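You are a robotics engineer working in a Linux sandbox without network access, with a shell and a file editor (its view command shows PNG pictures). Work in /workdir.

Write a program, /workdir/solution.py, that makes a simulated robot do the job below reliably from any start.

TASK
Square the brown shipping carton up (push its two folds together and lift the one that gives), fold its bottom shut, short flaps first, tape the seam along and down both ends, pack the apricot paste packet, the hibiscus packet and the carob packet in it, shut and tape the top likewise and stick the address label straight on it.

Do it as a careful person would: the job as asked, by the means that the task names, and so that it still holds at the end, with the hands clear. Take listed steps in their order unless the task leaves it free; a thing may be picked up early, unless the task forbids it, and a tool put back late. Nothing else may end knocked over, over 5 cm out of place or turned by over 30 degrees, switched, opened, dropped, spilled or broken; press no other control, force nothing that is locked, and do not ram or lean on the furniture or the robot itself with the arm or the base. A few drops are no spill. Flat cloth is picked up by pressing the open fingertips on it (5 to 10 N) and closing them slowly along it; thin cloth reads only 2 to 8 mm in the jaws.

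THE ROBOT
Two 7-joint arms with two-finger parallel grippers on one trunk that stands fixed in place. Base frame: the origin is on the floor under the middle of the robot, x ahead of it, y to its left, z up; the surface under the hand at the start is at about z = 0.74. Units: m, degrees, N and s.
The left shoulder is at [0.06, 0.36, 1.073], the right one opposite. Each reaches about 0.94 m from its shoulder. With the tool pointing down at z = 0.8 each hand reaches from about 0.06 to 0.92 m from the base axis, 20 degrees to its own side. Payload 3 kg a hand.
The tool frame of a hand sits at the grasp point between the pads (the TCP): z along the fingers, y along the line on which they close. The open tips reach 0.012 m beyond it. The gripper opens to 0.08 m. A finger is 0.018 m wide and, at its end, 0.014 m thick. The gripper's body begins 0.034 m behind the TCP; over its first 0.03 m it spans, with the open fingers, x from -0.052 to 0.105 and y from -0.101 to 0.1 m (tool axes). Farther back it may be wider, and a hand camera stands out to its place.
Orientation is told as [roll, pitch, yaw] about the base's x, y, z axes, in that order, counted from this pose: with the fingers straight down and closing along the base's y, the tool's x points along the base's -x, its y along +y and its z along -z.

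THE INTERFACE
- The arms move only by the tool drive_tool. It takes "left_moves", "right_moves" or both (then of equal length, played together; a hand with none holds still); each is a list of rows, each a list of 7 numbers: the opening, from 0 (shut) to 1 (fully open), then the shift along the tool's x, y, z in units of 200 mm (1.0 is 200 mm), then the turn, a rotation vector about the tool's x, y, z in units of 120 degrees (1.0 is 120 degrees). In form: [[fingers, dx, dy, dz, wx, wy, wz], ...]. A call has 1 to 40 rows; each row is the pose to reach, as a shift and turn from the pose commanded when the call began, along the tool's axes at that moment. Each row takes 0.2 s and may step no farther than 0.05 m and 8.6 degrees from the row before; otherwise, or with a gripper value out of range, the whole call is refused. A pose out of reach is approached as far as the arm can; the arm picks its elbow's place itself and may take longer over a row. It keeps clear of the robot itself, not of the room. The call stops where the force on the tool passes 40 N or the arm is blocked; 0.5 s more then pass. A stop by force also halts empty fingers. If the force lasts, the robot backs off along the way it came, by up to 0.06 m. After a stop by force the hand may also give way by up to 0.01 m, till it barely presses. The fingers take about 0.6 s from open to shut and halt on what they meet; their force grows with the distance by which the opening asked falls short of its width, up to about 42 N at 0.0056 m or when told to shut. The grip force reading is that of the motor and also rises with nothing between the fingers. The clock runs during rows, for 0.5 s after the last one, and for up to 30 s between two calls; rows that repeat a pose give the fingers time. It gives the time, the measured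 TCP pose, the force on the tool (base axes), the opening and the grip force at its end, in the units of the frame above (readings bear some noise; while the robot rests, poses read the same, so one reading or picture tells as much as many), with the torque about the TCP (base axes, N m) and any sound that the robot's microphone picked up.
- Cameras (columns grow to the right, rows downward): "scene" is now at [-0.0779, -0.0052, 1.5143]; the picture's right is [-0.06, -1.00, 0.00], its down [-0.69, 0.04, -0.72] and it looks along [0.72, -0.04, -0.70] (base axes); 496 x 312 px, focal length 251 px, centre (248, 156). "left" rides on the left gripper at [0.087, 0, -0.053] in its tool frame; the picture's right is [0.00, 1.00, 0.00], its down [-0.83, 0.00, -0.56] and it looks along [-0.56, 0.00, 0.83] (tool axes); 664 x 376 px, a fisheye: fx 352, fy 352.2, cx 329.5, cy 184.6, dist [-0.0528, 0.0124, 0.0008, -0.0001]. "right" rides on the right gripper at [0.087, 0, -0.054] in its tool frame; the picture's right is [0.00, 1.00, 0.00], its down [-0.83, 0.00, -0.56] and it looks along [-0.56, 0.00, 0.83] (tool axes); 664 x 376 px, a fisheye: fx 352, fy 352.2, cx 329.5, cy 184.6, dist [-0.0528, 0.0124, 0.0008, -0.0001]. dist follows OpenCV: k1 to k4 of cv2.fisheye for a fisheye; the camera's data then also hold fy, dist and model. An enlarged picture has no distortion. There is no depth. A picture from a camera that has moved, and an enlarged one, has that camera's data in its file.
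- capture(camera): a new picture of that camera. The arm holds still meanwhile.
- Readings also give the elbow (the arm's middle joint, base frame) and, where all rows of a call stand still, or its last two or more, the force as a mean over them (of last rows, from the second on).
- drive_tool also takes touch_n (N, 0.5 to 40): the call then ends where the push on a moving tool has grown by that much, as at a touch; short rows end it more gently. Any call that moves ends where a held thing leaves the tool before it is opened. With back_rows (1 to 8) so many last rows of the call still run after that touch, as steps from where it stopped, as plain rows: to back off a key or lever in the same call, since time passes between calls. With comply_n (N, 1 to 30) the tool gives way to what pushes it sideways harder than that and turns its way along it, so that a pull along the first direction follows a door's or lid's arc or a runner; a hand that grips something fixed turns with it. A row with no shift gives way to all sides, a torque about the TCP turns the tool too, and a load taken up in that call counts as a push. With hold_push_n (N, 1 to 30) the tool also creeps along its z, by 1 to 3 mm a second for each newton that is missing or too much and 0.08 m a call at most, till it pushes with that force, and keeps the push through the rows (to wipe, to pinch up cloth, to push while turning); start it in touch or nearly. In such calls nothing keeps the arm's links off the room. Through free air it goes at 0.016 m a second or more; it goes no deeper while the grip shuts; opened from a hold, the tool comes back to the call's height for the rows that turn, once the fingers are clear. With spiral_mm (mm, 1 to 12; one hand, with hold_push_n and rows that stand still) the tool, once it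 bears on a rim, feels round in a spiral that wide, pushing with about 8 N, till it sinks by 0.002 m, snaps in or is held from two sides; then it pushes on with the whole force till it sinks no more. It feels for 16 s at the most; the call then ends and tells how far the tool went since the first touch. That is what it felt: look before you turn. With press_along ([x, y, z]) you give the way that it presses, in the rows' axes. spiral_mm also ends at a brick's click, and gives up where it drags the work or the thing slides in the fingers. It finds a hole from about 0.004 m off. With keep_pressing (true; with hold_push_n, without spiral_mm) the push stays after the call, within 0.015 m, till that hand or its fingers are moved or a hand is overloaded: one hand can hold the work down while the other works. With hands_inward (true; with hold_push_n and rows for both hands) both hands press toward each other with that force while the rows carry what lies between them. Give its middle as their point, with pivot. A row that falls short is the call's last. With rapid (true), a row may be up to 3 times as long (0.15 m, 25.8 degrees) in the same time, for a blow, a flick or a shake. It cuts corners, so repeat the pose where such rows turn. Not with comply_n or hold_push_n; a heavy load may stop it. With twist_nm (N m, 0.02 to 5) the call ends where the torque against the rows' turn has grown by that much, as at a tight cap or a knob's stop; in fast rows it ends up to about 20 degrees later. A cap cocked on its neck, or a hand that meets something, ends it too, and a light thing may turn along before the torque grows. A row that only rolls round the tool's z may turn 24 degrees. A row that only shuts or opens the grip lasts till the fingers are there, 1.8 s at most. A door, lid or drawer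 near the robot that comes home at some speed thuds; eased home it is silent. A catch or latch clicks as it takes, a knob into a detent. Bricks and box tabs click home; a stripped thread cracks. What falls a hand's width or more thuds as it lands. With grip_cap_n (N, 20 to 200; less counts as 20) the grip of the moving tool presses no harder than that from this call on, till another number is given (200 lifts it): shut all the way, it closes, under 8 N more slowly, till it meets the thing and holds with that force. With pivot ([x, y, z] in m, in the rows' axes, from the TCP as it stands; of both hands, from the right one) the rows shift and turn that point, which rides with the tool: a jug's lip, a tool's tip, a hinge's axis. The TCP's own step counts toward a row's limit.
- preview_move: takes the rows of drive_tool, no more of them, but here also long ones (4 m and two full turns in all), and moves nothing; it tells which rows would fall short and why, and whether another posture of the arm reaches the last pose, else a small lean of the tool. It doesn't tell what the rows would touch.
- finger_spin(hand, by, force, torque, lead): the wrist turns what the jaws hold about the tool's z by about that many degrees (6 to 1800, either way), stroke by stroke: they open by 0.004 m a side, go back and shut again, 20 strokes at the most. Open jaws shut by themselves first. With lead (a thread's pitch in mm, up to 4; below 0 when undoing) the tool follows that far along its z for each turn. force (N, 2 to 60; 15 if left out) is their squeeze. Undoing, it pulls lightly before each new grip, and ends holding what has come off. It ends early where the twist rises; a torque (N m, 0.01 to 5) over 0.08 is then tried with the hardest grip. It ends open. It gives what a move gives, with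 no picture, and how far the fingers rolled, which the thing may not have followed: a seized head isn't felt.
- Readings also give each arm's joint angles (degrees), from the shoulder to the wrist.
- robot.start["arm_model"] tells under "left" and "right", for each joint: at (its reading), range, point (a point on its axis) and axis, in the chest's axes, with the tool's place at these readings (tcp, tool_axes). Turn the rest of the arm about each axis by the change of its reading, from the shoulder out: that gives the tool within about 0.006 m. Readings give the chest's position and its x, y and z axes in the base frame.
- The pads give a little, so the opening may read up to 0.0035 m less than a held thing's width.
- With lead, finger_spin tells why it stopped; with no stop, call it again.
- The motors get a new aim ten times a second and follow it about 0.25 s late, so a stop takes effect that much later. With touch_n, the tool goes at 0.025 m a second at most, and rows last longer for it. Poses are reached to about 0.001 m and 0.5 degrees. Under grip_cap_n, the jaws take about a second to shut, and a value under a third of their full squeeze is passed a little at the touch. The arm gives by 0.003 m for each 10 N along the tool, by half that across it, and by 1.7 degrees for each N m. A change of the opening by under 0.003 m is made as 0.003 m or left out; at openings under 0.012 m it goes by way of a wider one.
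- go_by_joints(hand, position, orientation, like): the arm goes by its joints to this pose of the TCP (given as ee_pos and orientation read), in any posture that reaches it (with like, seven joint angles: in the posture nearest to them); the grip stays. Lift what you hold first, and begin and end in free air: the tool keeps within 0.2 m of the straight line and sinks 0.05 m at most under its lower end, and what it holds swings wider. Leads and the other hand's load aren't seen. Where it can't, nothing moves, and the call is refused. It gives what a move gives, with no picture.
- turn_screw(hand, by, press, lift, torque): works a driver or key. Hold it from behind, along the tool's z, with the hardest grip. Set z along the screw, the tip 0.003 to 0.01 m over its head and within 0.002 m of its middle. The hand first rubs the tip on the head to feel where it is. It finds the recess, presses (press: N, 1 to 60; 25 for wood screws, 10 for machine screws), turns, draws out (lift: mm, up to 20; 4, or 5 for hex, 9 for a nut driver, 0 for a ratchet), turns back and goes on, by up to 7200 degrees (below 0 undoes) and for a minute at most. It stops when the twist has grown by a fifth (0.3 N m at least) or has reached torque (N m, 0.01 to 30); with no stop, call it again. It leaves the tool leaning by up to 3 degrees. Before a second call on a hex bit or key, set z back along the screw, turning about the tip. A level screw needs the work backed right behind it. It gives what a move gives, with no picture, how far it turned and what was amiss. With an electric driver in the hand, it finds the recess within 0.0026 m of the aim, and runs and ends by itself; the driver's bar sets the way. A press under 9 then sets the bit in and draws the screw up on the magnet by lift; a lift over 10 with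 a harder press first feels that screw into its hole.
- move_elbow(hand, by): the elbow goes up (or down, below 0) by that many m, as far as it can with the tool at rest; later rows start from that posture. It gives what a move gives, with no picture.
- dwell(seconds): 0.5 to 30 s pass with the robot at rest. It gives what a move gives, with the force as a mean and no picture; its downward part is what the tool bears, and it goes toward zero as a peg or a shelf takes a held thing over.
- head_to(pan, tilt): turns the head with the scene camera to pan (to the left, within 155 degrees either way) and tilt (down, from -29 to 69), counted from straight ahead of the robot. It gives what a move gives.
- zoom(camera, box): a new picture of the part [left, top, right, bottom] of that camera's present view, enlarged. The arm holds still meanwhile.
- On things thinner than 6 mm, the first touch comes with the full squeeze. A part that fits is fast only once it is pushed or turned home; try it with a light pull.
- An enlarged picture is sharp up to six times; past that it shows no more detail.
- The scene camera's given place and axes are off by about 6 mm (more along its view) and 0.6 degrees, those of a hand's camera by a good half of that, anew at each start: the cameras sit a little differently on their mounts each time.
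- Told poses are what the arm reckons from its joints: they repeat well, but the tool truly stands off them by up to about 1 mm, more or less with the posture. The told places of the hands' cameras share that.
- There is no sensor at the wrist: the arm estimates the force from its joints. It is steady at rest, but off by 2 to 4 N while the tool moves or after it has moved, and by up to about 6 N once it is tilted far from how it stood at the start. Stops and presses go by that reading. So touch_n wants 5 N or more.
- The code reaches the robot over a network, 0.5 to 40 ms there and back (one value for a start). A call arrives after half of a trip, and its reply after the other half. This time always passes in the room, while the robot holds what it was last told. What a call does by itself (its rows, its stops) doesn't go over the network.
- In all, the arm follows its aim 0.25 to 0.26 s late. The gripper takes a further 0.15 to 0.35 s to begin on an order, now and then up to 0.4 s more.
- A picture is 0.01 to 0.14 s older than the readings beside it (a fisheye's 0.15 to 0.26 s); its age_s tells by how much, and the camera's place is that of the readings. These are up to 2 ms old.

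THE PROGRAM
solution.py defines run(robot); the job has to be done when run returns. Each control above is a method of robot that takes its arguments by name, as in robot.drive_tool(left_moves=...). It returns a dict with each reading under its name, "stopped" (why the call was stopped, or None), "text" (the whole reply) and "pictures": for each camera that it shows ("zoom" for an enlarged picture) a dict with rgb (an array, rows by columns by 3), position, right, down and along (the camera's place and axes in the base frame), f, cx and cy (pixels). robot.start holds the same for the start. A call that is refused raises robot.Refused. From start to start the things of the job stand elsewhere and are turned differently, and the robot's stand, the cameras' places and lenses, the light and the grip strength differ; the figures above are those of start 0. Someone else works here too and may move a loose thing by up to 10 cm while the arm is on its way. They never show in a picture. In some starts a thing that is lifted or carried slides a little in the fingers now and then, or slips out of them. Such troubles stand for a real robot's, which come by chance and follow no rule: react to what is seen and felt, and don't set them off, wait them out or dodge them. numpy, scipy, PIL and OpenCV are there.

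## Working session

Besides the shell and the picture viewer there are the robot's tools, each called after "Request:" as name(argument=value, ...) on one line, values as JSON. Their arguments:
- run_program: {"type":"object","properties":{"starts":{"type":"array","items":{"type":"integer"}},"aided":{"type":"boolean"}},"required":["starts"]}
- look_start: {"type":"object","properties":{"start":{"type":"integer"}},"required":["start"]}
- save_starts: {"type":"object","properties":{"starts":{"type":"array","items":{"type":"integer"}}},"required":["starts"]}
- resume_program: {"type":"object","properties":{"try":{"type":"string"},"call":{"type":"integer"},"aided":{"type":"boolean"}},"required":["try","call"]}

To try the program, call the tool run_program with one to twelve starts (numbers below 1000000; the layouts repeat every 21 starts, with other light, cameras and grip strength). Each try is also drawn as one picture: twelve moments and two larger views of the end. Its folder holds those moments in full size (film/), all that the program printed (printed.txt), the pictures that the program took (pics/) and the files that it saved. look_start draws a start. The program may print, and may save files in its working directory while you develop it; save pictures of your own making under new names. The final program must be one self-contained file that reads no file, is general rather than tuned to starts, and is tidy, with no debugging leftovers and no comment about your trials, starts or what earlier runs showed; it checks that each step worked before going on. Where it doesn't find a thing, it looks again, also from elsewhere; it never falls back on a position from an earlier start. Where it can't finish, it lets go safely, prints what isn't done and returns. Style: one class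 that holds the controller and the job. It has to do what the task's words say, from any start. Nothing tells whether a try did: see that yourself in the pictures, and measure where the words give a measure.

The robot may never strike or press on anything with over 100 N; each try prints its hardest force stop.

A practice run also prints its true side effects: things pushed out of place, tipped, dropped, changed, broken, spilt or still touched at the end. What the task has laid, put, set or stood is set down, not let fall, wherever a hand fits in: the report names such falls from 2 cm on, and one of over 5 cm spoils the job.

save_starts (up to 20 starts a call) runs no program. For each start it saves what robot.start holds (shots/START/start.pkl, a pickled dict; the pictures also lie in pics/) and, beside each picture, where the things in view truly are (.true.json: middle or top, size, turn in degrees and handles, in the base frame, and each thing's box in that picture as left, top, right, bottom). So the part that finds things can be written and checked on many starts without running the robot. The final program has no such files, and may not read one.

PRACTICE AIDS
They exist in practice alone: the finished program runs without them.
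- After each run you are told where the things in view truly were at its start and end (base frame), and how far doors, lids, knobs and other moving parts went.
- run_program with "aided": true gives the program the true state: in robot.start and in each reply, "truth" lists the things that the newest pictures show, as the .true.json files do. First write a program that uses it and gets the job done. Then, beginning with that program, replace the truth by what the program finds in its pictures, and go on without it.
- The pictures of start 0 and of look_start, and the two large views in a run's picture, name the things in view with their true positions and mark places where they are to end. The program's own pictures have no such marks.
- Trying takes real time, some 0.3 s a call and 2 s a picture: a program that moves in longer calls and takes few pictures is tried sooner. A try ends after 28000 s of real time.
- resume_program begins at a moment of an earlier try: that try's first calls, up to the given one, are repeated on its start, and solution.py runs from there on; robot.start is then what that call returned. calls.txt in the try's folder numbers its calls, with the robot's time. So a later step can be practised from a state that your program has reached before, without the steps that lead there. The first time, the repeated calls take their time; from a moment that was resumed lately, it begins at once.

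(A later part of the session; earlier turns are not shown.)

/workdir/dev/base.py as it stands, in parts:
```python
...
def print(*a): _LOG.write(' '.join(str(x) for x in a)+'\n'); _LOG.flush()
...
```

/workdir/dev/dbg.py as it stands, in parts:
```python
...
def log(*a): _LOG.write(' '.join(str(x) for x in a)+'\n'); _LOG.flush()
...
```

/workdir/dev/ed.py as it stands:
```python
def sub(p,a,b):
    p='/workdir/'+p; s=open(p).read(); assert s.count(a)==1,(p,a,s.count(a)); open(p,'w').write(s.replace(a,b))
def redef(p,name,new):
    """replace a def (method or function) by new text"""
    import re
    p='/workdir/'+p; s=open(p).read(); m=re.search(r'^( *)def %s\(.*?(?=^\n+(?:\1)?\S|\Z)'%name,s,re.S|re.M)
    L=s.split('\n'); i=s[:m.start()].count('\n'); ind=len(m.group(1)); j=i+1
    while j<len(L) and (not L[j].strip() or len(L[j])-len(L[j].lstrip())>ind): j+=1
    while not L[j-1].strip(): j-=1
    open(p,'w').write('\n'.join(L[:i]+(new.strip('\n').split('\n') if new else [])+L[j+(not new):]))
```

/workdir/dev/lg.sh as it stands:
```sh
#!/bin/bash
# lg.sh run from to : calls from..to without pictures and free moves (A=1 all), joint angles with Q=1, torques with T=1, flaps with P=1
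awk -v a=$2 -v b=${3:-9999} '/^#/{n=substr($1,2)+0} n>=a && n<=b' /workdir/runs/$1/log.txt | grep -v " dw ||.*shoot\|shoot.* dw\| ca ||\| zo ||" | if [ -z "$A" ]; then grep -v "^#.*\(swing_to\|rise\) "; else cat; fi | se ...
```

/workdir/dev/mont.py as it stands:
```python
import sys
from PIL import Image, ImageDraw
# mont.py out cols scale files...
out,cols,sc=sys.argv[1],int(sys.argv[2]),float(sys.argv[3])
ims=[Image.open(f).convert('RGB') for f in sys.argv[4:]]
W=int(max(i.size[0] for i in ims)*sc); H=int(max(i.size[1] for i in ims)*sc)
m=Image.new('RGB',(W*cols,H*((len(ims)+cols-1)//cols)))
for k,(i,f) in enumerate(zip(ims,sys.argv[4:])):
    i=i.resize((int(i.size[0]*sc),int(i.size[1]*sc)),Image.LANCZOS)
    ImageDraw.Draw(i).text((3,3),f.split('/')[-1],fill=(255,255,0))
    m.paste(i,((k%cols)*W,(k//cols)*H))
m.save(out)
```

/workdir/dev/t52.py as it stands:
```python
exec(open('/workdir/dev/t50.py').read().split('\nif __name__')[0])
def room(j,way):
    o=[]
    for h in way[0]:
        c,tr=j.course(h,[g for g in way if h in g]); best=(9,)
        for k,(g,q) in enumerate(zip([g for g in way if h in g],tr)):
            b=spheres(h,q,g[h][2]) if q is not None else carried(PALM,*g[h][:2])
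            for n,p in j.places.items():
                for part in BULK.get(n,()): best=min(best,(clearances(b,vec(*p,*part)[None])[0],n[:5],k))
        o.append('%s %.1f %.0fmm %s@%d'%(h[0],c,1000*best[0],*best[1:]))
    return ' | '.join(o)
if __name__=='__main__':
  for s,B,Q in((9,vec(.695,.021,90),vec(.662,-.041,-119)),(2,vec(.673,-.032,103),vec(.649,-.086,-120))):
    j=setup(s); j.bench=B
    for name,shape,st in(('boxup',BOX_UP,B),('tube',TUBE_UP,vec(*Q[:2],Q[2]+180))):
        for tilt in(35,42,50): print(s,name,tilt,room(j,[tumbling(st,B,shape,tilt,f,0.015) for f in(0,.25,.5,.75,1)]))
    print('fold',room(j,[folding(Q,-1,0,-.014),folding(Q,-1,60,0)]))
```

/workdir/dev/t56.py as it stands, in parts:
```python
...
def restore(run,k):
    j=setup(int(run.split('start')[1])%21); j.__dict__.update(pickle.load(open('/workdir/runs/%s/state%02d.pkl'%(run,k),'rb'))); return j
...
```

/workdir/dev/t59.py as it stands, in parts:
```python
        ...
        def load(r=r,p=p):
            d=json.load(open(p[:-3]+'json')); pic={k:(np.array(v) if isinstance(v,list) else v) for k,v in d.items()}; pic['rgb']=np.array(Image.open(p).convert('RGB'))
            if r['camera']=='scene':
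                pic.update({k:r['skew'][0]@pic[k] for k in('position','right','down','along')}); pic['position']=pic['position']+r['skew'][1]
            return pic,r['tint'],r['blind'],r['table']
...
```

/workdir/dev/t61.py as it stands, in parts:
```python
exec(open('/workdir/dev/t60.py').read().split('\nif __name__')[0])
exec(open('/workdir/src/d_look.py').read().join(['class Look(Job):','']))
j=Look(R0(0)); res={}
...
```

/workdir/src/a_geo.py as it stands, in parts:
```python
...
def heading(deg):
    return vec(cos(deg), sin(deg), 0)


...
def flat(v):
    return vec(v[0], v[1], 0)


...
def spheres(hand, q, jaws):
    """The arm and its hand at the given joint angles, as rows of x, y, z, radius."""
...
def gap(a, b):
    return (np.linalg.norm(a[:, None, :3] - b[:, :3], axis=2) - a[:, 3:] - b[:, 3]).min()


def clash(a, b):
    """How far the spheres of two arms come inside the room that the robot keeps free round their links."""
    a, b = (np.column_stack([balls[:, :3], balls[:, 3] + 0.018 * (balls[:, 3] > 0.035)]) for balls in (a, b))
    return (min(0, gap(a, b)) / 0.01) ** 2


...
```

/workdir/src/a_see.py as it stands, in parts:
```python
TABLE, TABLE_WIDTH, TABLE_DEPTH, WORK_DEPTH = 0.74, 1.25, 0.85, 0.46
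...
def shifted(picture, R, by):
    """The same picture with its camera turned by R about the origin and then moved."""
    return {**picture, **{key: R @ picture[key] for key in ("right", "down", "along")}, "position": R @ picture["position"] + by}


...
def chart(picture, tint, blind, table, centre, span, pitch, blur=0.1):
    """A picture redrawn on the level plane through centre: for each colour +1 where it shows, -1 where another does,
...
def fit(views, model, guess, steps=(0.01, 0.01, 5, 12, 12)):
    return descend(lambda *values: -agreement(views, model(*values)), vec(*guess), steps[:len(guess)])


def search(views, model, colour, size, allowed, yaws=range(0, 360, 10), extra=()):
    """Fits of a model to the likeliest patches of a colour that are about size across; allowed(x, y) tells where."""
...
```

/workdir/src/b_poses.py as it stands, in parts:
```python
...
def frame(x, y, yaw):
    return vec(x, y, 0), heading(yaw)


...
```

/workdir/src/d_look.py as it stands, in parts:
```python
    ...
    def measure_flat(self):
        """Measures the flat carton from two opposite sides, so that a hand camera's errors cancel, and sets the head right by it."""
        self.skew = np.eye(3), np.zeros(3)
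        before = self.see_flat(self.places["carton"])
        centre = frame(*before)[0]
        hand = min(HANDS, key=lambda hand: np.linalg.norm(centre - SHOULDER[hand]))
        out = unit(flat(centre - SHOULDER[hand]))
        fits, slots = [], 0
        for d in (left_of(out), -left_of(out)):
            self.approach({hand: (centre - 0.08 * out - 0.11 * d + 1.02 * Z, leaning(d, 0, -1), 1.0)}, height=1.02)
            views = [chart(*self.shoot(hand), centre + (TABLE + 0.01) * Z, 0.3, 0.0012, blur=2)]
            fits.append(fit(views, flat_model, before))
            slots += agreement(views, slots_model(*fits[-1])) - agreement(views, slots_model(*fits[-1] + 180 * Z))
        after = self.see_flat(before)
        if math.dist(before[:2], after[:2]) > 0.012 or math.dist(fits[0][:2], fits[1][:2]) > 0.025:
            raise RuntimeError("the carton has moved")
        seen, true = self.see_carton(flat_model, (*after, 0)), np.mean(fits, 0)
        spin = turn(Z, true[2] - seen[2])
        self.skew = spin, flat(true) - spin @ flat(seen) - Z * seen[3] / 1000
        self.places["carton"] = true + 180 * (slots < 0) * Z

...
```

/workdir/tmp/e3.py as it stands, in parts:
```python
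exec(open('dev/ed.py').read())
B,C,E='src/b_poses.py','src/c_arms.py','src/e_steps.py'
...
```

```bash
cd /workdir; cat src/a_see.py; cat dev/t56.py; ls runs/082_start18 runs/082_start18/pics
```

```text
TABLE, TABLE_WIDTH, TABLE_DEPTH, WORK_DEPTH = 0.74, 1.25, 0.85, 0.46
HALF_LONG, HALF_WIDE, WALL, FLAP, BOARD = 0.105, 0.07, 0.101, 0.07, 0.0035
HALF_FLAT, HALF_TUBE = HALF_LONG + HALF_WIDE, WALL / 2 + FLAP
LABEL_LONG, LABEL_WIDE, FEEDER, TRAY = 0.114, 0.076, 0.075, 0.004
CUBE = np.array([(x, y, z) for x in (-1, 1) for y in (-1, 1) for z in (-1, 1)], float)

# Colours as log(red / green), log(blue / green) and log(brightness), each counted from the table's own.
PALETTE = {"table": [(0, 0, 0), (0, -0.02, -0.6)],
           "grey": [(0.15, 0.08, -0.15), (0.15, 0.07, 0.5)],
           "dark": [(0.09, 0.15, -0.75), (0.12, 0.05, -1.4)],
           "brown": [(0.36, -0.26, -0.1), (0.5, -0.5, -0.2), (0.48, -0.3, -0.8)],
           "orange": [(0.64, -1.1, -0.4), (0.62, -0.85, -0.45)],
           "red": [(1.35, -0.1, -0.6), (1.0, 0.12, -0.5)]}

# Colours as ranges of the first two, for things that have to be told from duller surroundings of the same hue.
RANGES = {"amber": ((0.4, -2), (1.0, -0.52)), "crimson": ((0.58, -0.14), (3, 1)), "cocoa": ((0.31, -0.52), (0.75, -0.04))}


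def project(picture, points):
    d = points - picture["position"]
    x, y, z = d @ picture["right"], d @ picture["down"], d @ picture["along"]
    scale = 1 / np.maximum(z, 1e-3)
    if picture.get("model") == "fisheye":
        r = np.hypot(x, y) + 1e-9
        angle = np.arctan2(r, z)
        scale = angle * np.polyval([*picture["dist"][::-1], 1], angle ** 2) / r
    return np.stack([picture["cx"] + picture["f"] * x * scale, picture["cy"] + picture.get("fy", picture["f"]) * y * scale], -1)


def shifted(picture, R, by):
    """The same picture with its camera turned by R about the origin and then moved."""
    return {**picture, **{key: R @ picture[key] for key in ("right", "down", "along")}, "position": R @ picture["position"] + by}


def tints(rgb):
    logs = np.log(cv2.GaussianBlur(rgb.astype(np.float32), (0, 0), 0.9) + 5)
    return np.dstack([logs[..., 0] - logs[..., 1], logs[..., 2] - logs[..., 1], logs.mean(2)])


def table_tint(picture):
    """The table is the largest greenish surface in view."""
    pixels = tints(picture["rgb"]).reshape(-1, 3)
    pixels = pixels[(pixels[:, 2] > 3.6) & (pixels[:, 1] < 0.15)]
    tint = np.median(pixels[pixels[:, 0] < np.percentile(pixels[:, 0], 4)], 0)
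    for _ in range(4):
        tint = np.median(pixels[np.hypot(*(pixels - tint)[:, :2].T) < 0.07], 0)
    return tint


def chart(picture, tint, blind, table, centre, span, pitch, blur=0.1):
    """A picture redrawn on the level plane through centre: for each colour +1 where it shows, -1 where another does,
    and 0 where nothing is seen, the spheres in blind are in the way or the view passes in front of the table."""
    steps, eye = np.arange(-span, span, pitch), np.asarray(picture["position"])
    points = centre + steps[None, :, None] * X + steps[:, None, None] * Y
    pixels = project(picture, points).astype(np.float32)
    seen = cv2.remap(np.ones(picture["rgb"].shape[:2], np.float32), pixels, None, cv2.INTER_NEAREST)
    rays = (points - eye) / np.linalg.norm(points - eye, axis=2, keepdims=True)
    for *ball, radius in blind:
        seen[rays @ (ball - eye) > math.sqrt(max(1e-6, (ball - eye) @ (ball - eye) - radius ** 2))] = 0
    if table is not None:
        seen[(eye + rays * (TABLE - eye[2]) / rays[..., 2:] - table) @ heading(table[2]) < -0.01] = 0
    shades = cv2.remap(tints(picture["rgb"]), pixels, None, cv2.INTER_LINEAR) - np.float32(tint)
    apart = {colour: np.min([np.linalg.norm((shades - np.float32(sample)) * np.float32((1, 1, 0.3)), axis=2)
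                             for sample in samples], 0) for colour, samples in PALETTE.items()}
    best, second = np.sort(list(apart.values()), 0)[:2]
    view = {colour: seen * cv2.GaussianBlur(np.tanh((np.where(d > best, best, second) - d) / 0.06), (0, 0), blur) for colour, d in apart.items()}
    for colour, (low, high) in RANGES.items():
        inside = np.minimum(shades[..., :2] - np.float32(low), np.float32(high) - shades[..., :2]).min(2)
        view[colour] = seen * cv2.morphologyEx(np.tanh(inside / 0.04), cv2.MORPH_CLOSE, np.ones((5 if pitch < 0.002 else 1,) * 2))
    view["pale"] = -np.maximum(view["dark"], view["table"])
    view["card"] = np.maximum(view["brown"], view["orange"])
    view["blank"] = -np.maximum(view["card"], view["table"])
    view["table"] = np.maximum(view["table"], -0.1)
    view["crack"] = seen * np.maximum(0, cv2.GaussianBlur(shades[..., 2], (0, 0), 0.006 / pitch) - shades[..., 2])
    return {"eye": eye, "corner": centre - (span, span, 0), "pitch": pitch, "seen": seen, **view}


def stencils(view, parts):
    """For each colour the pixels of a chart that convex parts (colour, corners) cover; later parts hide earlier ones."""
    canvas, colours = np.zeros(view["seen"].shape, np.uint8), list(dict(parts))
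    for colour, corners in parts:
        rays = corners - view["eye"]
        cast = view["eye"] - view["corner"] + rays * ((view["corner"][2] - view["eye"][2]) / rays[:, 2:])
        outline = cv2.convexHull(np.round(cast[:, :2] * 16 / view["pitch"]).astype(np.int32))
        cv2.fillConvexPoly(canvas, outline, 1 + colours.index(colour), shift=4)
    return {colour: (canvas == 1 + k).view(np.uint8) for k, colour in enumerate(colours)}


def agreement(views, parts):
    """The area over which the charts show the parts' colours, less that over which they show others."""
    return sum(cv2.mean(view[colour], mask)[0] * cv2.countNonZero(mask) * view["pitch"] ** 2
               for view in views for colour, mask in stencils(view, parts).items())


def likeness(views, parts):
    """1 where the parts show in their colours and those end at their edges, 0 or less where they don't show."""
    score = seen = whole = 0
    for view in views:
        rim = np.ones((1 + 2 * round(0.01 / view["pitch"]),) * 2, np.uint8)
        for colour, mask in stencils(view, parts).items():
            inside, around = mask > 0, cv2.dilate(mask, rim) > mask
            score += view[colour][inside].sum() - (view[colour] + view["seen"])[around].sum() * inside.sum() / max(1, around.sum())
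            seen += view["seen"][inside].sum()
            whole += inside.sum() / len(views)
    return score / max(seen, 0.6 * whole, 1)


def descend(cost, guess, steps, tries=400):
    """The values near a guess at which a cost is least."""
    steps = np.asarray(steps, float)
    for scale in (1, 0.4):
        simplex = np.vstack([guess, guess + scale * np.diag(steps)]) / steps
        guess = steps * minimize(lambda values: cost(*values * steps), simplex[0], method="Nelder-Mead",
                                 options={"initial_simplex": simplex, "xatol": 0.02, "fatol": 1e9, "maxfev": tries}).x
    return guess


def fit(views, model, guess, steps=(0.01, 0.01, 5, 12, 12)):
    return descend(lambda *values: -agreement(views, model(*values)), vec(*guess), steps[:len(guess)])


def search(views, model, colour, size, allowed, yaws=range(0, 360, 10), extra=()):
    """Fits of a model to the likeliest patches of a colour that are about size across; allowed(x, y) tells where."""
    def turned(x, y, *_):
        return max(((x, y, yaw, *extra) for yaw in yaws), key=lambda seed: agreement(views, model(*seed)))

    pitch, corner = views[0]["pitch"], views[0]["corner"]
    patches = np.maximum(sum(view[colour] for view in views) / np.maximum(1, sum(view["seen"] for view in views)), 0)
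    patches = cv2.GaussianBlur(patches, (0, 0), size / pitch / 3) - cv2.GaussianBlur(patches, (0, 0), size / pitch)
    rows, columns = np.nonzero((patches == cv2.dilate(patches, np.ones((9, 9)))) & (patches > 0.03))
    peaks = [corner[:2] + pitch * vec(columns[k], rows[k]) for k in np.argsort(-patches[rows, columns])]
    seeds = [turned(*peak) for peak in [peak for peak in peaks if allowed(*peak)][:8]]
    seeds.sort(key=lambda seed: -likeness(views, model(*seed)))
    return [fit(views, model, turned(*fit(views, model, seed))) for seed in seeds[:3]]


def block(x, y, yaw, middle, half):
    """Corners of a block whose middle is given in the frame that stands on the table at x, y, turned by yaw."""
    return vec(x, y, TABLE) + (CUBE * half + middle) @ turn(Z, yaw).T


def outline(place, half):
    """Points round a rectangle just over the table, as spheres of no size."""
    corners = block(*place, (0, 0, 0.01), (*half, 0))[[0, 2, 6, 4]]
    return np.vstack([beads(a, b, 15, 0) for a, b in zip(corners, np.roll(corners, 1, 0))])


def disc(x, y, radius, low, high):
    return np.array([(x + radius * cos(a), y + radius * sin(a), TABLE + z) for a in range(0, 360, 20) for z in (low, high)])


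def table_model(x, y, yaw):
    """x, y: the middle of the front edge; yaw: from there to the back."""
    return [("table", block(x, y, yaw, (TABLE_DEPTH / 2, 0, -0.01), (TABLE_DEPTH / 2, TABLE_WIDTH / 2, 0.01)))]


def flat_model(x, y, yaw, raised_mm=0.0):
    return [("brown", block(x, y, yaw, (0, 0, 0.006 + raised_mm / 1000), (*half, 0.006)))
            for half in ((HALF_FLAT, WALL / 2), (HALF_FLAT - 0.005, HALF_TUBE - 0.001))]


def slots_model(x, y, yaw):
    """The slots between the upper layer's flaps: they lie nearer to the fold that stays on the table."""
    return [("crack", block(x, y, yaw, (HALF_WIDE - HALF_LONG, side * 0.085, 0.011), (0.007, 0.03, 0))) for side in (-1, 1)]


def run_in(angle):
    """How far the fold that stays down is pushed along the table while the short walls rise by angle."""
    return min(0.08, 2 * HALF_WIDE * (1 - cos(angle)))


def tube_model(x, y, yaw, angle):
    """x, y, yaw: the place of the flat carton from which the tube would have been raised."""
    angle = min(angle, 120)
    bottom = block(x, y, yaw, (run_in(angle) - HALF_WIDE, 0, 0), (HALF_LONG + 0.002, HALF_TUBE - 0.001, 0))
    return [("brown", np.vstack([bottom, bottom + 2 * HALF_WIDE * (heading(yaw) * cos(angle) + Z * sin(angle)) + 2 * BOARD * Z]))]


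def box_model(rim):
    """The carton standing up to rim, its short and long flaps bent inwards from upright by so many degrees."""
    def model(x, y, yaw, short, long):
        half_height = (rim - TABLE) / 2
        parts = [block(x, y, yaw, (0, 0, half_height), (HALF_LONG + BOARD, HALF_WIDE + BOARD, half_height))]
        for side in range(4):
            half, width, bend = (HALF_WIDE, HALF_LONG, long) if side % 2 else (HALF_LONG, HALF_WIDE, short)
            out = heading(yaw + 90 * side)
            up = Z * cos(bend) - out * sin(bend)
            parts.append(vec(x, y, rim) + out * (half + BOARD / 2) + up * FLAP / 2
                         + CUBE @ [up * FLAP / 2, left_of(out) * width, np.cross(up, left_of(out)) * BOARD / 2])
        return [("card", part) for part in parts]
    return model


def gun_model(x, y, yaw):
    """x, y: the middle of the roll; yaw: from the handle to the head."""
    return [("red", block(x, y, yaw, (-0.126, -0.022, 0.029), (0.064, 0.011, 0.015))),
            ("orange", disc(x, y, 0.053, 0.005, 0.053)), ("red", disc(x, y, 0.036, 0.056, 0.058))]


def label_model(x, y, yaw):
    """x, y: the middle of the label; yaw: from its free end to the feeder's back."""
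    return [("dark", block(x, y, yaw, (0.028, 0, FEEDER / 2), (0.052, 0.056, FEEDER / 2))),
            ("pale", block(x, y, yaw, (0.003, 0, FEEDER), (LABEL_LONG / 2 + 0.003, LABEL_WIDE / 2 + 0.002, 0)))]


def stuck_label_model(x, y, yaw):
    return [("blank", block(x, y, yaw, (0, 0, WALL + BOARD), (LABEL_LONG / 2, LABEL_WIDE / 2, 0)))]


def packet_model(colour, length, width, height):
    return lambda x, y, yaw: [(colour, block(x, y, yaw, (0, 0, TRAY + height / 2), (length / 2, width / 2, height / 2)))]


LIKE = 0.25

PACKETS = {"apricot paste packet": ("amber", 0.112, 0.052, 0.03), "hibiscus packet": ("crimson", 0.1, 0.052, 0.04),
           "carob packet": ("cocoa", 0.09, 0.05, 0.036)}

# For each thing its model and the colour, size and height of the patch that gives it away.
THINGS = {"carton": (flat_model, "brown", 0.25, 0.01), "label": (label_model, "grey", 0.08, FEEDER), "tape gun": (gun_model, "red", 0.07, 0.058),
          **{name: (packet_model(colour, *size), colour, 0.06, size[2]) for name, (colour, *size) in PACKETS.items()}}

# The blocks that things take up.
BULK = {"label": [(0.028, 0, 0, 0.057, 0.06, FEEDER), (0, 0, FEEDER, 0.057, 0.042, 0)], "tray": [(0, 0, 0, 0.135, 0.075, 0.012)],
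        "tape gun": [(0.03, -0.008, 0, 0.087, 0.062, 0.058), (-0.12, -0.022, 0, 0.07, 0.011, 0.044)],
        **{name: [(0, 0, 0, length / 2, width / 2, TRAY + height)] for name, (_, length, width, height) in PACKETS.items()}}
exec(open('/workdir/dev/t52.py').read().split('\nif __name__')[0])
def restore(run,k):
    j=setup(int(run.split('start')[1])%21); j.__dict__.update(pickle.load(open('/workdir/runs/%s/state%02d.pkl'%(run,k),'rb'))); return j
np.set_printoptions(precision=3,suppress=True,linewidth=200)
runs/082_start18:
calls.txt
film
film.png
log.txt
pics
printed.txt
shot007.pkl
shot009.pkl
shot010.pkl
shot011.pkl
shot017.pkl
shot022.pkl
shot026.pkl
shot028.pkl
shot034.pkl
shot039.pkl
shot043.pkl
shot045.pkl
shot051.pkl
shot056.pkl
shot060.pkl
solution.py
state00.pkl
state01.pkl

runs/082_start18/pics:
000_left.json
000_left.png
000_right.json
000_right.png
000_scene.json
000_scene.png
002_scene.json
002_scene.png
008_left.json
008_left.png
010_right.json
010_right.png
011_zoom.json
011_zoom.png
012_zoom.json
012_zoom.png
019_right.json
019_right.png
025_right.json
025_right.png
030_zoom.json
030_zoom.png
032_zoom.json
032_zoom.png
040_right.json
040_right.png
046_right.json
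046_right.png
051_zoom.json
051_zoom.png
053_zoom.json
053_zoom.png
061_right.json
061_right.png
067_right.json
067_right.png
072_zoom.json
072_zoom.png
```

```bash
cd /workdir; cat > dev/t68.py <<'E'
exec(open('/workdir/dev/t56.py').read())
import json,glob
from PIL import Image
def loadpic(f):
    d=json.load(open(f[:-4]+'.json')); d={k:(np.array(v) if isinstance(v,list) else v) for k,v in d.items()}; d['rgb']=np.array(Image.open(f).convert('RGB')); return d
def shots(run):
    pk=sorted(glob.glob('/workdir/runs/%s/shot*.pkl'%run)); pics=[f for f in sorted(glob.glob('/workdir/runs/%s/pics/*.png'%run)) if not f.endswith('scene.png') and '/000_' not in f]
    for a,b in zip(pk,pics):
        s=pickle.load(open(a,'rb')); p=loadpic(b)
        if s['camera']=='scene': p=shifted(p,*s['skew'])
        s['shot']=(p,s['tint'],s['blind'],s['table']); s['file']=b; yield s
if __name__=='__main__':
  for run in sys.argv[2:]:
    out=[]
    for s in shots(run):
        if 'measure_flat' in s['where'] and s['camera']!='scene':
            T=s['T']['C']; t=flat(T['centre'])+0.07*heading(T['yaw']); before=s['places']['carton']
            v=[chart(*s['shot'],frame(*before)[0]+(TABLE+0.01)*Z,0.3,0.0012,blur=2)]
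            f=fit(v,flat_model,before); out.append('%s'%np.round((1000*(f-t)[:2]),1))
        if 'find_things' in s['where']: break
    print(run,*out)
E
python3 dev/t68.py x $(ls runs | grep "^082\|^06[0-9]_" | head -40) 2>&1 | tail -42; python3 dev/mont.py tmp/m.png 2 1 runs/082_start18/pics/019_right.png runs/082_start18/pics/025_right.png
```

```text
060_start0
061_start4
062_start0
063_start4
064_start4
065_start1 [-0.7 -2. ] [3.4 3.5]
065_start16 [-2.1 -6.5] [2.3 3.5]
065_start2 [ 4.9 -6.8] [-5.   4.1]
065_start5 [ -2.4 -10.8] [-4.3  0.9]
065_start7 [  4.  -11.2] [-4.5  8.1]
065_start9 [ 0.2 -9.1] [-6.9 -3.1]
066_start1 [ 0.1 -1.7] [3.3 3.1]
066_start16 [-1.4 -6.7] [1.6 3.3]
066_start2 [ 5.2 -6.6] [-4.9  3.9]
066_start4 [ 4.4 -4.7] [0.  5.9]
066_start5 [ -2.6 -11.9] [-3.9  0.3]
066_start9 [-0.1 -9.6] [-6.7 -2. ]
067_start1 [-0.4 -1.7] [3.2 2.8]
067_start2 [ 5.1 -6.6] [-4.9  4.2]
067_start3 [ 1.8 -6.6] [-6.   3.1]
067_start4 [ 4.4 -4.9] [0.2 6.1]
067_start6 [-1.2 -8.5] [-7.5  1.5]
067_start9 [-0.3 -9.2] [-6.9 -3. ]
068_start10
068_start16
069_start10 [-4.4 -5.4] [3.8 2.9]
069_start11 [ 3.3 -8.2] [-3.6  1.3]
069_start12 [-2.  -5.1] [ 1.6 -0.6]
069_start13 [-0.4 -1.1] [-0.7 -3.9]
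069_start14 [ -4.5 -10.4] [1.4 8.8]
069_start8 [ 2.9 -4.8] [-3.8 -0.5]
082_start10 [-4.4 -5.3] [3.3 2.7]
082_start12 [-2.2 -5.1] [ 0.8 -0.7]
082_start14 [ -4.5 -10.2] [1.5 8.8]
082_start18 [  7.6 -10.1] [-10.  10.] [ 7.8 -9.7] [-9.8 10.2] [ 7.4 -9.9] [-9.8  9.8]
082_start5 [ -2.6 -11.5] [-4.2  0.4]
082_start8 [ 3.2 -5.3] [-3.5 -0.2]
```

View /workdir/tmp/m.png

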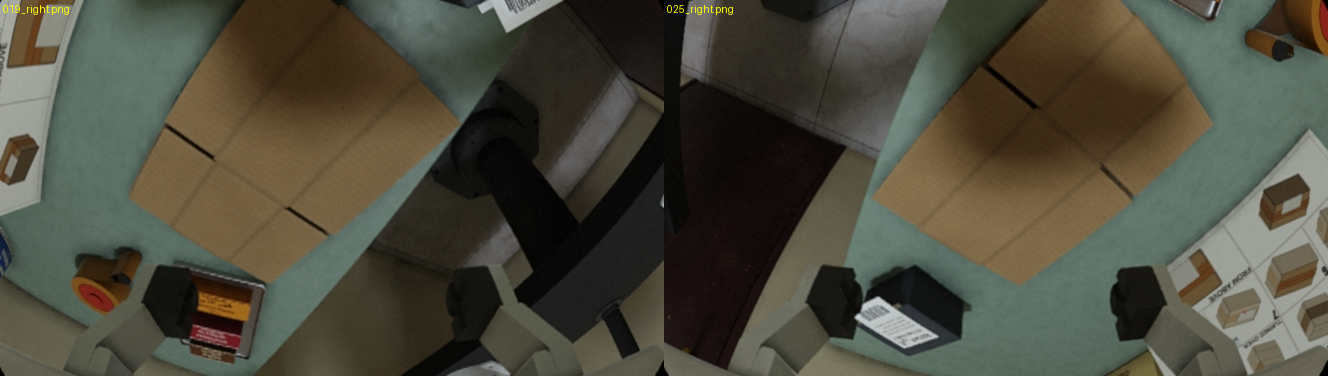

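```bash
cd /workdir; python3 - <<'E'
exec(open('dev/ed.py').read())
sub('src/d_look.py','math.dist(fits[0][:2], fits[1][:2]) > 0.025','math.dist(fits[0][:2], fits[1][:2]) > 0.05')
E
grep -n "STEP\|FAILED\|PLAN" runs/082_start10/log.txt | cut -c1-220 | tail -22; n=$(grep "STEP 15" runs/082_start10/log.txt | head -1 | sed 's/.*call \([0-9]*\).*/\1/'); Q=1 A=1 W=330 dev/lg.sh 082_start10 $n $((n+16))
```

```text
62:   PLAN squaring_cost [781 -108 -89] [0.9 0.0 0.2 0.4]
101:STEP 4 stand it on its top at call 67 t=152
119:STEP 5 fold the bottom's short flaps at call 83 t=185
135:STEP 6 fold the bottom's long flaps at call 96 t=219
165:STEP 7 tape the bottom at call 122 t=281
267:STEP 8 turn the carton over at call 206 t=442
297:STEP 9 open the long flaps at call 234 t=495
315:STEP 10 open the short flaps at call 249 t=524
346:STEP 11 pack the apricot paste packet at call 276 t=576
370:STEP 12 pack the hibiscus packet at call 297 t=609
394:STEP 13 pack the carob packet at call 318 t=642
417:STEP 14 fold the top's short flaps at call 338 t=675
436:STEP 15 fold the top's long flaps at call 354 t=714
455:FAILED 15 RuntimeError('the right hand fell short of its goal') | move:663 < rise:725 < park:761 < see_box:996 < bring:1163 < fold_long_flaps:1203 < f:1585
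466:BACKOFF FAILED RuntimeError('the right hand fell short of its goal')
477:BACKOFF FAILED RuntimeError('the right hand fell short of its goal')
478:STEP 15 fold the top's long flaps at call 379 t=752
485:FAILED 15 RuntimeError('the right hand fell short of its goal') | move:663 < rise:725 < park:761 < see_box:996 < bring:1147 < fold_long_flaps:1203 < f:1585
496:BACKOFF FAILED RuntimeError('the right hand fell short of its goal')
507:BACKOFF FAILED RuntimeError('the right hand fell short of its goal')
508:STEP 15 fold the top's long flaps at call 394 t=768
515:FAILED 15 RuntimeError('the right hand fell short of its goal') | move:663 < rise:725 < park:761 < see_box:996 < bring:1147 < fold_long_flaps:1203 < f:1585
   SEE model 0.71 [674 -135] [88 93 -51] err [-0.7 -1.4 0.4]
STEP 15 fold the top's long flaps at call 354 t=714
   SEE model 0.70 [674 -135] [88 96 -52] err [-0.4 -1.8 0.4]
#356 fold_long_flaps.bring.approach R[454 -504 1122] F[1 -0 1] o48.0 q[-12 -25 -7 136 -3 68 -18] ||  C[746 -136 792] y-92
#357 fold_long_flaps.bring.approach.swing_to go | R[556 -391 1116] F[-1 -2 -0] o48.0 q[4 -20 -1 141 -45 44 -92] || C[746 -136 792] y-92
#358 fold_long_flaps.bring.approach.swing_to go | R[522 -131 1070] F[2 -2 0] o48.0 q[20 -15 5 145 -87 20 -165] || C[746 -136 792] y-92
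#359 fold_long_flaps.bring.approach R[522 -131 906] F[2 -2 0] o48.0 q[21 7 8 142 -124 29 -124] || C[746 -136 792] y-92
#360 fold_long_flaps.bring R[558 -132 878] F[-1 -1 0] o48.0 q[19 15 7 135 -128 30 -121] || C[746 -136 792] y-92
#361 fold_long_flaps.bring R[558 -132 878] F[-1 -2 -1] o3.0 q[19 15 7 136 -128 30 -121] || C[746 -136 792] y-92
#362 fold_long_flaps.bring R[638 78 879] F[-4 -2 -2] o3.0 q[43 65 12 50 -55 97 -143] || C[716 -94 792] y-157
#363 fold_long_flaps.bring R[640 78 879] F[-2 -2 -3] o40.2 q[43 66 12 49 -56 97 -142] || C[716 -94 792] y-157
#364 fold_long_flaps.bring R[623 115 911] F[-1 -1 -1] o40.2 q[51 76 7 27 -52 105 -151] || C[716 -94 792] y-157
   NOTE 364 ['right hand out of reach: row 2 (row 2: the arm is stretched; short by 0.009 m and 0.0 degrees)']
#365 fold_long_flaps.bring.see_box.park.rise R[613 107 960] F[-1 -3 -0] o40.2 q[47 62 13 44 -54 105 -147] || C[716 -94 792] y-157
   NOTE 365 ['right hand out of reach: row 2 (row 2: the arm would meet the other arm; short by 0.015 m and 0.0 degrees)']
#366 fold_long_flaps.bring.see_box.park.rise.withdraw R[613 107 960] F[-1 -3 -1] o40.2 q[47 62 12 44 -54 105 -147] || C[716 -94 792] y-157
   NOTE 366 ['right hand out of reach: row 1 (row 1: the arm would meet the other arm; short by 0.03 m and 0.0 degrees)']
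#367 fold_long_flaps.bring.see_box.park.rise R[613 107 960] F[-1 -3 -1] o40.2 q[47 62 12 44 -54 105 -147] || C[716 -94 792] y-157
   NOTE 367 ['right hand out of reach: row 1 (row 1: the arm would meet the other arm; short by 0.039 m and 0.0 degrees)']
FAILED 15 RuntimeError('the right hand fell short of its goal') | move:663 < rise:725 < park:761 < see_box:996 < bring:1163 < fold_long_flaps:1203 < f:1585
#368 BACK.wait dw || C[716 -94 792] y-157
#369 BACK R[613 107 960] F[-1 -3 -1] o48.2 q[47 62 12 44 -54 105 -147] || C[716 -94 792] y-157
#370 BACK R[613 107 960] F[-1 -3 -0] o48.2 q[47 62 12 44 -54 105 -147] || C[716 -94 792] y-157
   NOTE 370 ['right hand out of reach: row 1 (row 1: the arm would meet the other arm; short by 0.007 m and 0.0 degrees)']
```

```bash
cd /workdir; sed -n 1,112p src/b_poses.py
```

```text
# Goals of the hands: dicts from a hand to (position, axes, opening). A way is a list of goals.
# A grasp is a way that begins where the hand looks at the thing and ends with the jaws shut on it and two goals that lift it.

LOW_RIM, HIGH_RIM = TABLE + WALL + BOARD, TABLE + WALL + FLAP
TIP, HEEL, TOE = vec(0, 0, 0.012), vec(-0.009, 0, 0.012), vec(0.009, 0, 0.012)

# The gun's frame: from the roll's middle along the handle to the head, to the left of that and up, as it lies.
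ROLLER, GRIP, GUN_TILT = vec(0.104, -0.056, 0), vec(-0.064, -0.022, 0.007), 5
GUN = np.vstack([beads((-0.177, -0.022, 0), (-0.067, -0.022, 0), 4, 0.017), beads(ROLLER - 0.015 * Z, ROLLER + 0.015 * Z, 2, 0.015),
                 [(0.028 * cos(a), 0.028 * sin(a), 0, 0.033) for a in range(0, 360, 60)], (0.063, -0.041, 0, 0.028)])
GUN_AXES = axes(-X * sin(GUN_TILT) - Z * cos(GUN_TILT), -X)
GUN_IN_HAND = carried(GUN, -GRIP @ GUN_AXES, GUN_AXES.T)


def frame(x, y, yaw):
    return vec(x, y, 0), heading(yaw)


def pressing(hand, place, spin, lean):
    """Fingertips on the middle of the flat carton."""
    centre, u = frame(*place)
    return {hand: (*placing(centre + (TABLE + 0.004) * Z, leaning(turn(Z, spin) @ u, lean, -1), TOE if lean else TIP), 1.0)}


def folding(place, camera, angle, push, press=0.0):
    """The left hand behind the fold that stays down and the right hand on the other, the short walls raised by angle."""
    middle, u = frame(*place)
    foot = middle + u * (run_in(angle) - HALF_FLAT) + TABLE * Z
    lean = np.interp(angle, (40, 68), (0, 23))
    p, R = placing(foot + push * u + (0.001 + 0.018 * sin(lean)) * Z, leaning(u, lean, -1), HEEL)
    body = p + R @ vec(-0.052, 0, -0.04) - foot
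    p -= u * max(0, body @ u - body[2] * cos(angle) / max(sin(angle), 0.01) + BOARD - push)
    fold = foot + 2 * HALF_LONG * u + 2 * HALF_WIDE * (cos(angle) * u + sin(angle) * Z)
    fold += (0.0015 + 0.004 * max(0, cos(angle)) - press) * Z + (np.interp(angle, (60, 88), (0.018, -0.003)) - push) * u
    slanted = leaning(-u, np.interp(angle, (60, 90, 135), (8, 20, 35)), camera)
    return {"left": (p, R, 0.25), "right": (*placing(fold, slanted, HEEL if camera > 0 else TOE), 0.7)}


def between(start, end, f):
    return start + f * vec(*(end - start)[:2], wrap(end[2] - start[2]))


def near(place, other, distance, angle, period=360):
    return math.dist(place[:2], other[:2]) < distance and abs(wrap(place[2] - other[2], period)) < angle


def tumbling(start, end, shape, tilt, f, gap, lift=0.0):
    """Both hands on the carton's sides, the part f through a quarter turn that brings its near side up.

    The yaws of start and end point to the left hand. The shape gives half the width between the hands, how far the
    carton reaches behind and below the fingertips, how far above its middle these are and the hands' lean.
    The hands point ahead by tilt at first."""
    half, back, below, above, lean = shape
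    centre, k = frame(*between(start, end, f))
    centre -= left_of(k) * above * f
    d = -Z * cos(tilt - 90 * f) - left_of(k) * sin(tilt - 90 * f)
    centre[2] = TABLE + back * sin(90 * f) + below * cos(90 * f) + lift
    return {hand: (*placing(centre - n * (half + gap), axes(n * sin(lean) + d * cos(lean), d * sin(lean) - n * cos(lean)), HEEL), 0.6)
            for hand, n in (("left", -k), ("right", k))}


TUBE_UP = (HALF_LONG + BOARD, HALF_TUBE, 0.09, 0.0165, 50)
BOX_OVER = (HALF_WIDE + BOARD, HALF_LONG + BOARD, 0.1, 0, 55)
BOX_UP = (HALF_WIDE + BOARD, 0.075, HALF_LONG + BOARD, 0, 50)
TUMBLE_WAY = [(0, 0.015), (0.25, 0, 0.015), (0.5, 0, 0.015), (0.75, 0, 0.015), (1, 0.006), (1, 0.02, 0.025)]


def tucking(place, rim, along, up, jaws=1.0):
    """The inner finger of each hand at a short flap, so far inside and above its hinge."""
    centre, k = frame(*place)
    goals = {}
    for hand, n in (("left", -k), ("right", k)):
        R = axes(n * sin(20) - Z * cos(20), left_of(k))
        finger = TIP + Y * (0.007 + 0.04 * jaws) * np.sign(R[:, 1] @ n)
        goals[hand] = (*placing(centre + n * (along - HALF_LONG) + Z * (rim - BOARD + up), R, finger), jaws)
    return goals


def closing(place, rim, bend, radius=None):
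    """The hands on the outsides of the long flaps, which are bent inwards by bend."""
    centre, t = frame(*place)
    radius = radius or np.interp(bend, (45, 75), (0.059, 0.048))
    return {hand: (*placing(centre + n * (radius * sin(bend) - BOARD * cos(bend) - HALF_WIDE)
                            + Z * (rim + radius * cos(bend) + BOARD * sin(bend)), leaning(n, 38, -1), TOE if bend > 52 else HEEL), 0.7)
            for hand, n in (("left", -left_of(t)), ("right", left_of(t)))}


def holding(hand, place, back=0.0, up=0.0):
    """One hand's fingertips on both short flaps of the packed carton, close to the long flap on its own side."""
    centre, t = frame(*place)
    n = left_of(t) * (1 if hand == "right" else -1)
    return {hand: (*placing(centre + n * (0.028 - HALF_WIDE - back) + Z * (LOW_RIM - 0.006 + up), leaning(n, 12, -1), TIP), 1.0)}


def spreading(place, half, bend):
    """The hands on the insides of the flaps that stand half from the centre, which are bent outwards by bend."""
    centre, k = frame(*place)
    hinge = LOW_RIM - BOARD * (half > HALF_WIDE)
    return {hand: (*placing(centre + n * (half + 0.052 * sin(bend)) + Z * (hinge + 0.052 * cos(bend)), leaning(-n, 22, -1), TOE), 0.6)
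            for hand, n in (("left", k), ("right", -k))}


def pinching(hand, place, rim, side, bend, camera):
    """The jaws round the flap on the side so many degrees from the seam's direction."""
    centre, out = frame(*place[:2], place[2] + side)
    half, hinge = (HALF_WIDE, rim) if side % 180 else (HALF_LONG, rim - BOARD)
    up = Z * cos(bend) - out * sin(bend)
    return {hand: (centre + out * (half + BOARD / 2) + Z * hinge + up * (FLAP - 0.014), axes(-up, camera * left_of(out)), 0.0)}
```

```bash
cd /workdir; grep -n "def clash" -A8 src/a_geo.py; grep -n "def gap" -A5 src/a_geo.py; grep -n "def spheres" -A12 src/a_geo.py; grep -n "def moved" -A8 src/a_geo.py; grep -n "def legs" -A16 src/a_geo.py; grep "L\[" runs/082_start10/log.txt | tail -1 | cut -c1-250; cat > dev/t69.py <<'E'
exec(open('/workdir/dev/t56.py').read())
import re
j=restore('082_start10',15)
print(j.parks['left'][0], j.box, j.dock, j.berth, j.bench)
L=[l for l in open('/workdir/runs/082_start10/log.txt') if 'L[' in l][-1]
ql=np.array([float(x) for x in re.search(r'L\[.*?q\[([^]]*)\]',L).group(1).split()])
for qr in ([43,65,12,50,-55,97,-143],[51,76,7,27,-52,105,-151],[47,62,13,44,-54,105,-147]):
    a=spheres('left',ql,1.0); b=spheres('right',np.array(qr,float),0.5)
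    D=np.linalg.norm(a[:,None,:3]-b[None,:,:3],axis=2)-a[:,3:4]-b[None,:,3]; i,k=np.unravel_index(D.argmin(),D.shape)
    print(gap(a,b),clash(a,b),a[i],b[k],i,k)
E
python3 dev/t69.py x; n=$(grep "STEP 15" runs/082_start14/log.txt | head -1 | sed 's/.*call \([0-9]*\).*/\1/'); Q=1 A=1 W=230 dev/lg.sh 082_start14 $n $((n+22))
```

```text
167:def clash(a, b):
168-    """How far the spheres of two arms come inside the room that the robot keeps free round their links."""
169-    a, b = (np.column_stack([balls[:, :3], balls[:, 3] + 0.018 * (balls[:, 3] > 0.035)]) for balls in (a, b))
170-    return (min(0, gap(a, b)) / 0.01) ** 2
171-
172-
173-def clearances(balls, blocks):
174-    """The least distance of spheres from each block: rows of x, y, yaw, middle and half sizes, as for block()."""
175-    dx, dy, up = balls[:, :1] - blocks[:, 0], balls[:, 1:2] - blocks[:, 1], balls[:, 2:3] - TABLE + 0 * blocks[:, 0]
163:def gap(a, b):
164-    return (np.linalg.norm(a[:, None, :3] - b[:, :3], axis=2) - a[:, 3:] - b[:, 3]).min()
165-
166-
167-def clash(a, b):
168-    """How far the spheres of two arms come inside the room that the robot keeps free round their links."""
149:def spheres(hand, q, jaws):
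150-    """The arm and its hand at the given joint angles, as rows of x, y, z, radius."""
151-    upper, lower, bow, elbow, wrist = links(q)
152-    inner = -bow[:, 1]
153-    arm = np.vstack([beads(SHOULDER["left"], elbow, 4, 0.07), beads(elbow - 0.06 * upper[:, 1], elbow + 0.06 * upper[:, 1], 2, 0.057),
154-                     beads(elbow, wrist - 0.24 * lower[:, 2], 3, 0.06), beads(wrist, wrist + 0.08 * inner, 2, 0.052),
155-                     beads(wrist - 0.18 * lower[:, 2] + 0.05 * inner, wrist - 0.05 * lower[:, 2] + 0.09 * inner, 3, 0.037)])
156-    return np.vstack([arm * (*MIRROR[hand], 1), carried(np.vstack([PALM, fingers(jaws)]), *forward(hand, q))])
157-
158-
159-def carried(balls, p, R):
160-    return np.column_stack([p + balls[:, :3] @ R.T, balls[:, 3]])
161-
#352 t712 work.attempt.fold_short_flaps.see_box.park.swing_to go | L[480 360 1123] F[-1 -4 -0] T[0.43 -0.19 -0.08] o80.0 q[-1 -25 1 136 0 68 0] || bbf=90 btf=-48 fbf=90 ftf=-49 ltf=85 rbf=90 rtf=85 rw=87 C[746 -136 792] y-92 t90
[0.48  0.36  1.123] [ 0.674 -0.135 88.369] [ 0.685 -0.028 23.343] [ 0.682 -0.14  92.1  ] [ 0.695 -0.09  92.105]
0.07661186515992836 0.0 [0.481 0.313 1.126 0.011] [0.566 0.256 1.034 0.05 ] 26 22
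0.03180558994039405 0.0 [0.481 0.313 1.126 0.011] [0.541 0.299 1.056 0.05 ] 26 22
0.0009479031045249026 2.9077400853267155 [0.481 0.313 1.126 0.011] [0.537 0.288 1.117 0.05 ] 26 22
   SEE model 0.73 [672 48] [89 89 -50] err [-2.6 -5.0 0.6]
STEP 15 fold the top's long flaps at call 351 t=708
   SEE model 0.73 [672 49] [89 94 -50] err [-2.2 -4.8 0.6]
#353 fold_long_flaps.bring.approach R[473 -433 1122] F[-3 -1 -0] o48.1 q[-6 -24 -3 136 -2 68 -9] ||  C[746 51 792] y-92
#354 fold_long_flaps.bring.approach.swing_to go | R[555 -330 1086] F[-1 1 1] o48.1 q[30 -14 -22 132 -22 56 -4] || C[746 51 792] y-92
#355 fold_long_flaps.bring.approach.swing_to go | R[588 -158 1070] F[-1 0 1] o48.1 q[68 -4 -41 128 -43 46 3] || C[746 51 792] y-92
#356 fold_long_flaps.bring.approach.swing_to go | R[523 53 1070] F[1 0 -0] o48.1 q[105 6 -60 125 -65 33 9] || C[746 51 792] y-92
#357 fold_long_flaps.bring.approach R[524 52 909] F[0 2 -0] o48.1 q[98 34 -58 124 -72 12 34] || C[746 51 792] y-92
#358 fold_long_flaps.bring R[558 50 880] F[-1 3 2] o48.1 q[91 42 -55 118 -72 7 36] || C[746 51 792] y-92
#359 fold_long_flaps.bring R[558 50 881] F[-0 2 3] o3.2 q[91 42 -55 118 -72 7 36] || C[745 51 792] y-92
#360 fold_long_flaps.bring R[646 94 881] F[-2 2 3] o3.2 q[62 73 -31 41 -16 90 24] || C[733 -72 792] y-155
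#361 fold_long_flaps.bring R[647 95 881] F[1 0 0] o40.3 q[62 73 -32 41 -16 90 25] || C[733 -72 792] y-155
#362 fold_long_flaps.bring R[639 111 895] F[3 -0 2] o40.3 q[59 79 -32 27 -15 98 23] || C[733 -72 792] y-155
   NOTE 362 ['right hand out of reach: row 1 (row 1: the arm is stretched; short by 0.007 m and 0.0 degrees)']
FAILED 15 RuntimeError('the right hand fell short of its goal') | move:663 < bring:1162 < fold_long_flaps:1203 < f:1585
#363 BACK.wait dw || C[733 -72 792] y-155
#364 BACK R[638 110 896] F[3 0 2] o48.3 q[59 79 -32 27 -14 98 23] || C[733 -72 792] y-155
#365 BACK R[636 113 898] F[2 1 1] o48.3 q[60 79 -33 28 -14 98 23] || C[733 -72 792] y-155
   NOTE 365 ['right hand out of reach: row 1 (row 1: the arm is stretched; short by 0.007 m and 0.0 degrees)']
#366 BACK.park.rise R[606 86 1070] F[3 0 0] o48.3 q[69 50 -33 56 -22 96 20] || C[733 -72 792] y-155
#367 BACK.park.swing_to go | R[639 -257 1108] F[-1 0 -1] o48.3 q[30 13 -17 96 -12 82 6] || C[733 -72 792] y-155
#368 BACK.park.swing_to go | R[473 -433 1123] F[1 -0 0] o48.3 q[-6 -24 -3 136 -2 68 -9] ||  C[733 -72 792] y-155
STEP 15 fold the top's long flaps at call 368 t=739
   SEE model 0.72 [695 -9] [24 168 -49] err [-7.7 -2.0 -0.6]
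#370 fold_long_flaps.approach L[466 469 1124] F[-0 -1 -1] o55.7 q[-14 -24 -1 136 -0 68 -15] | R[473 -433 1123] F[1 0 0] o80.0 q[-6 -24 -3 136 -2 68 -9] ||  C[733 -72 792] y-155
#371 fold_long_flaps.approach.swing_to go | L[628 137 1070] F[0 -0 -1] o55.7 q[14 2 4 124 49 37 -84] || C[733 -72 792] y-155
#372 fold_long_flaps.approach.swing_to go | R[640 -288 1132] F[-2 1 -1] o80.0 q[6 5 -1 103 9 73 -53] || C[733 -72 792] y-155
#373 fold_long_flaps.approach.swing_to go | R[713 -50 1070] F[0 1 -0] o80.0 q[30 34 -12 71 19 77 -98] || C[733 -72 792] y-155
```

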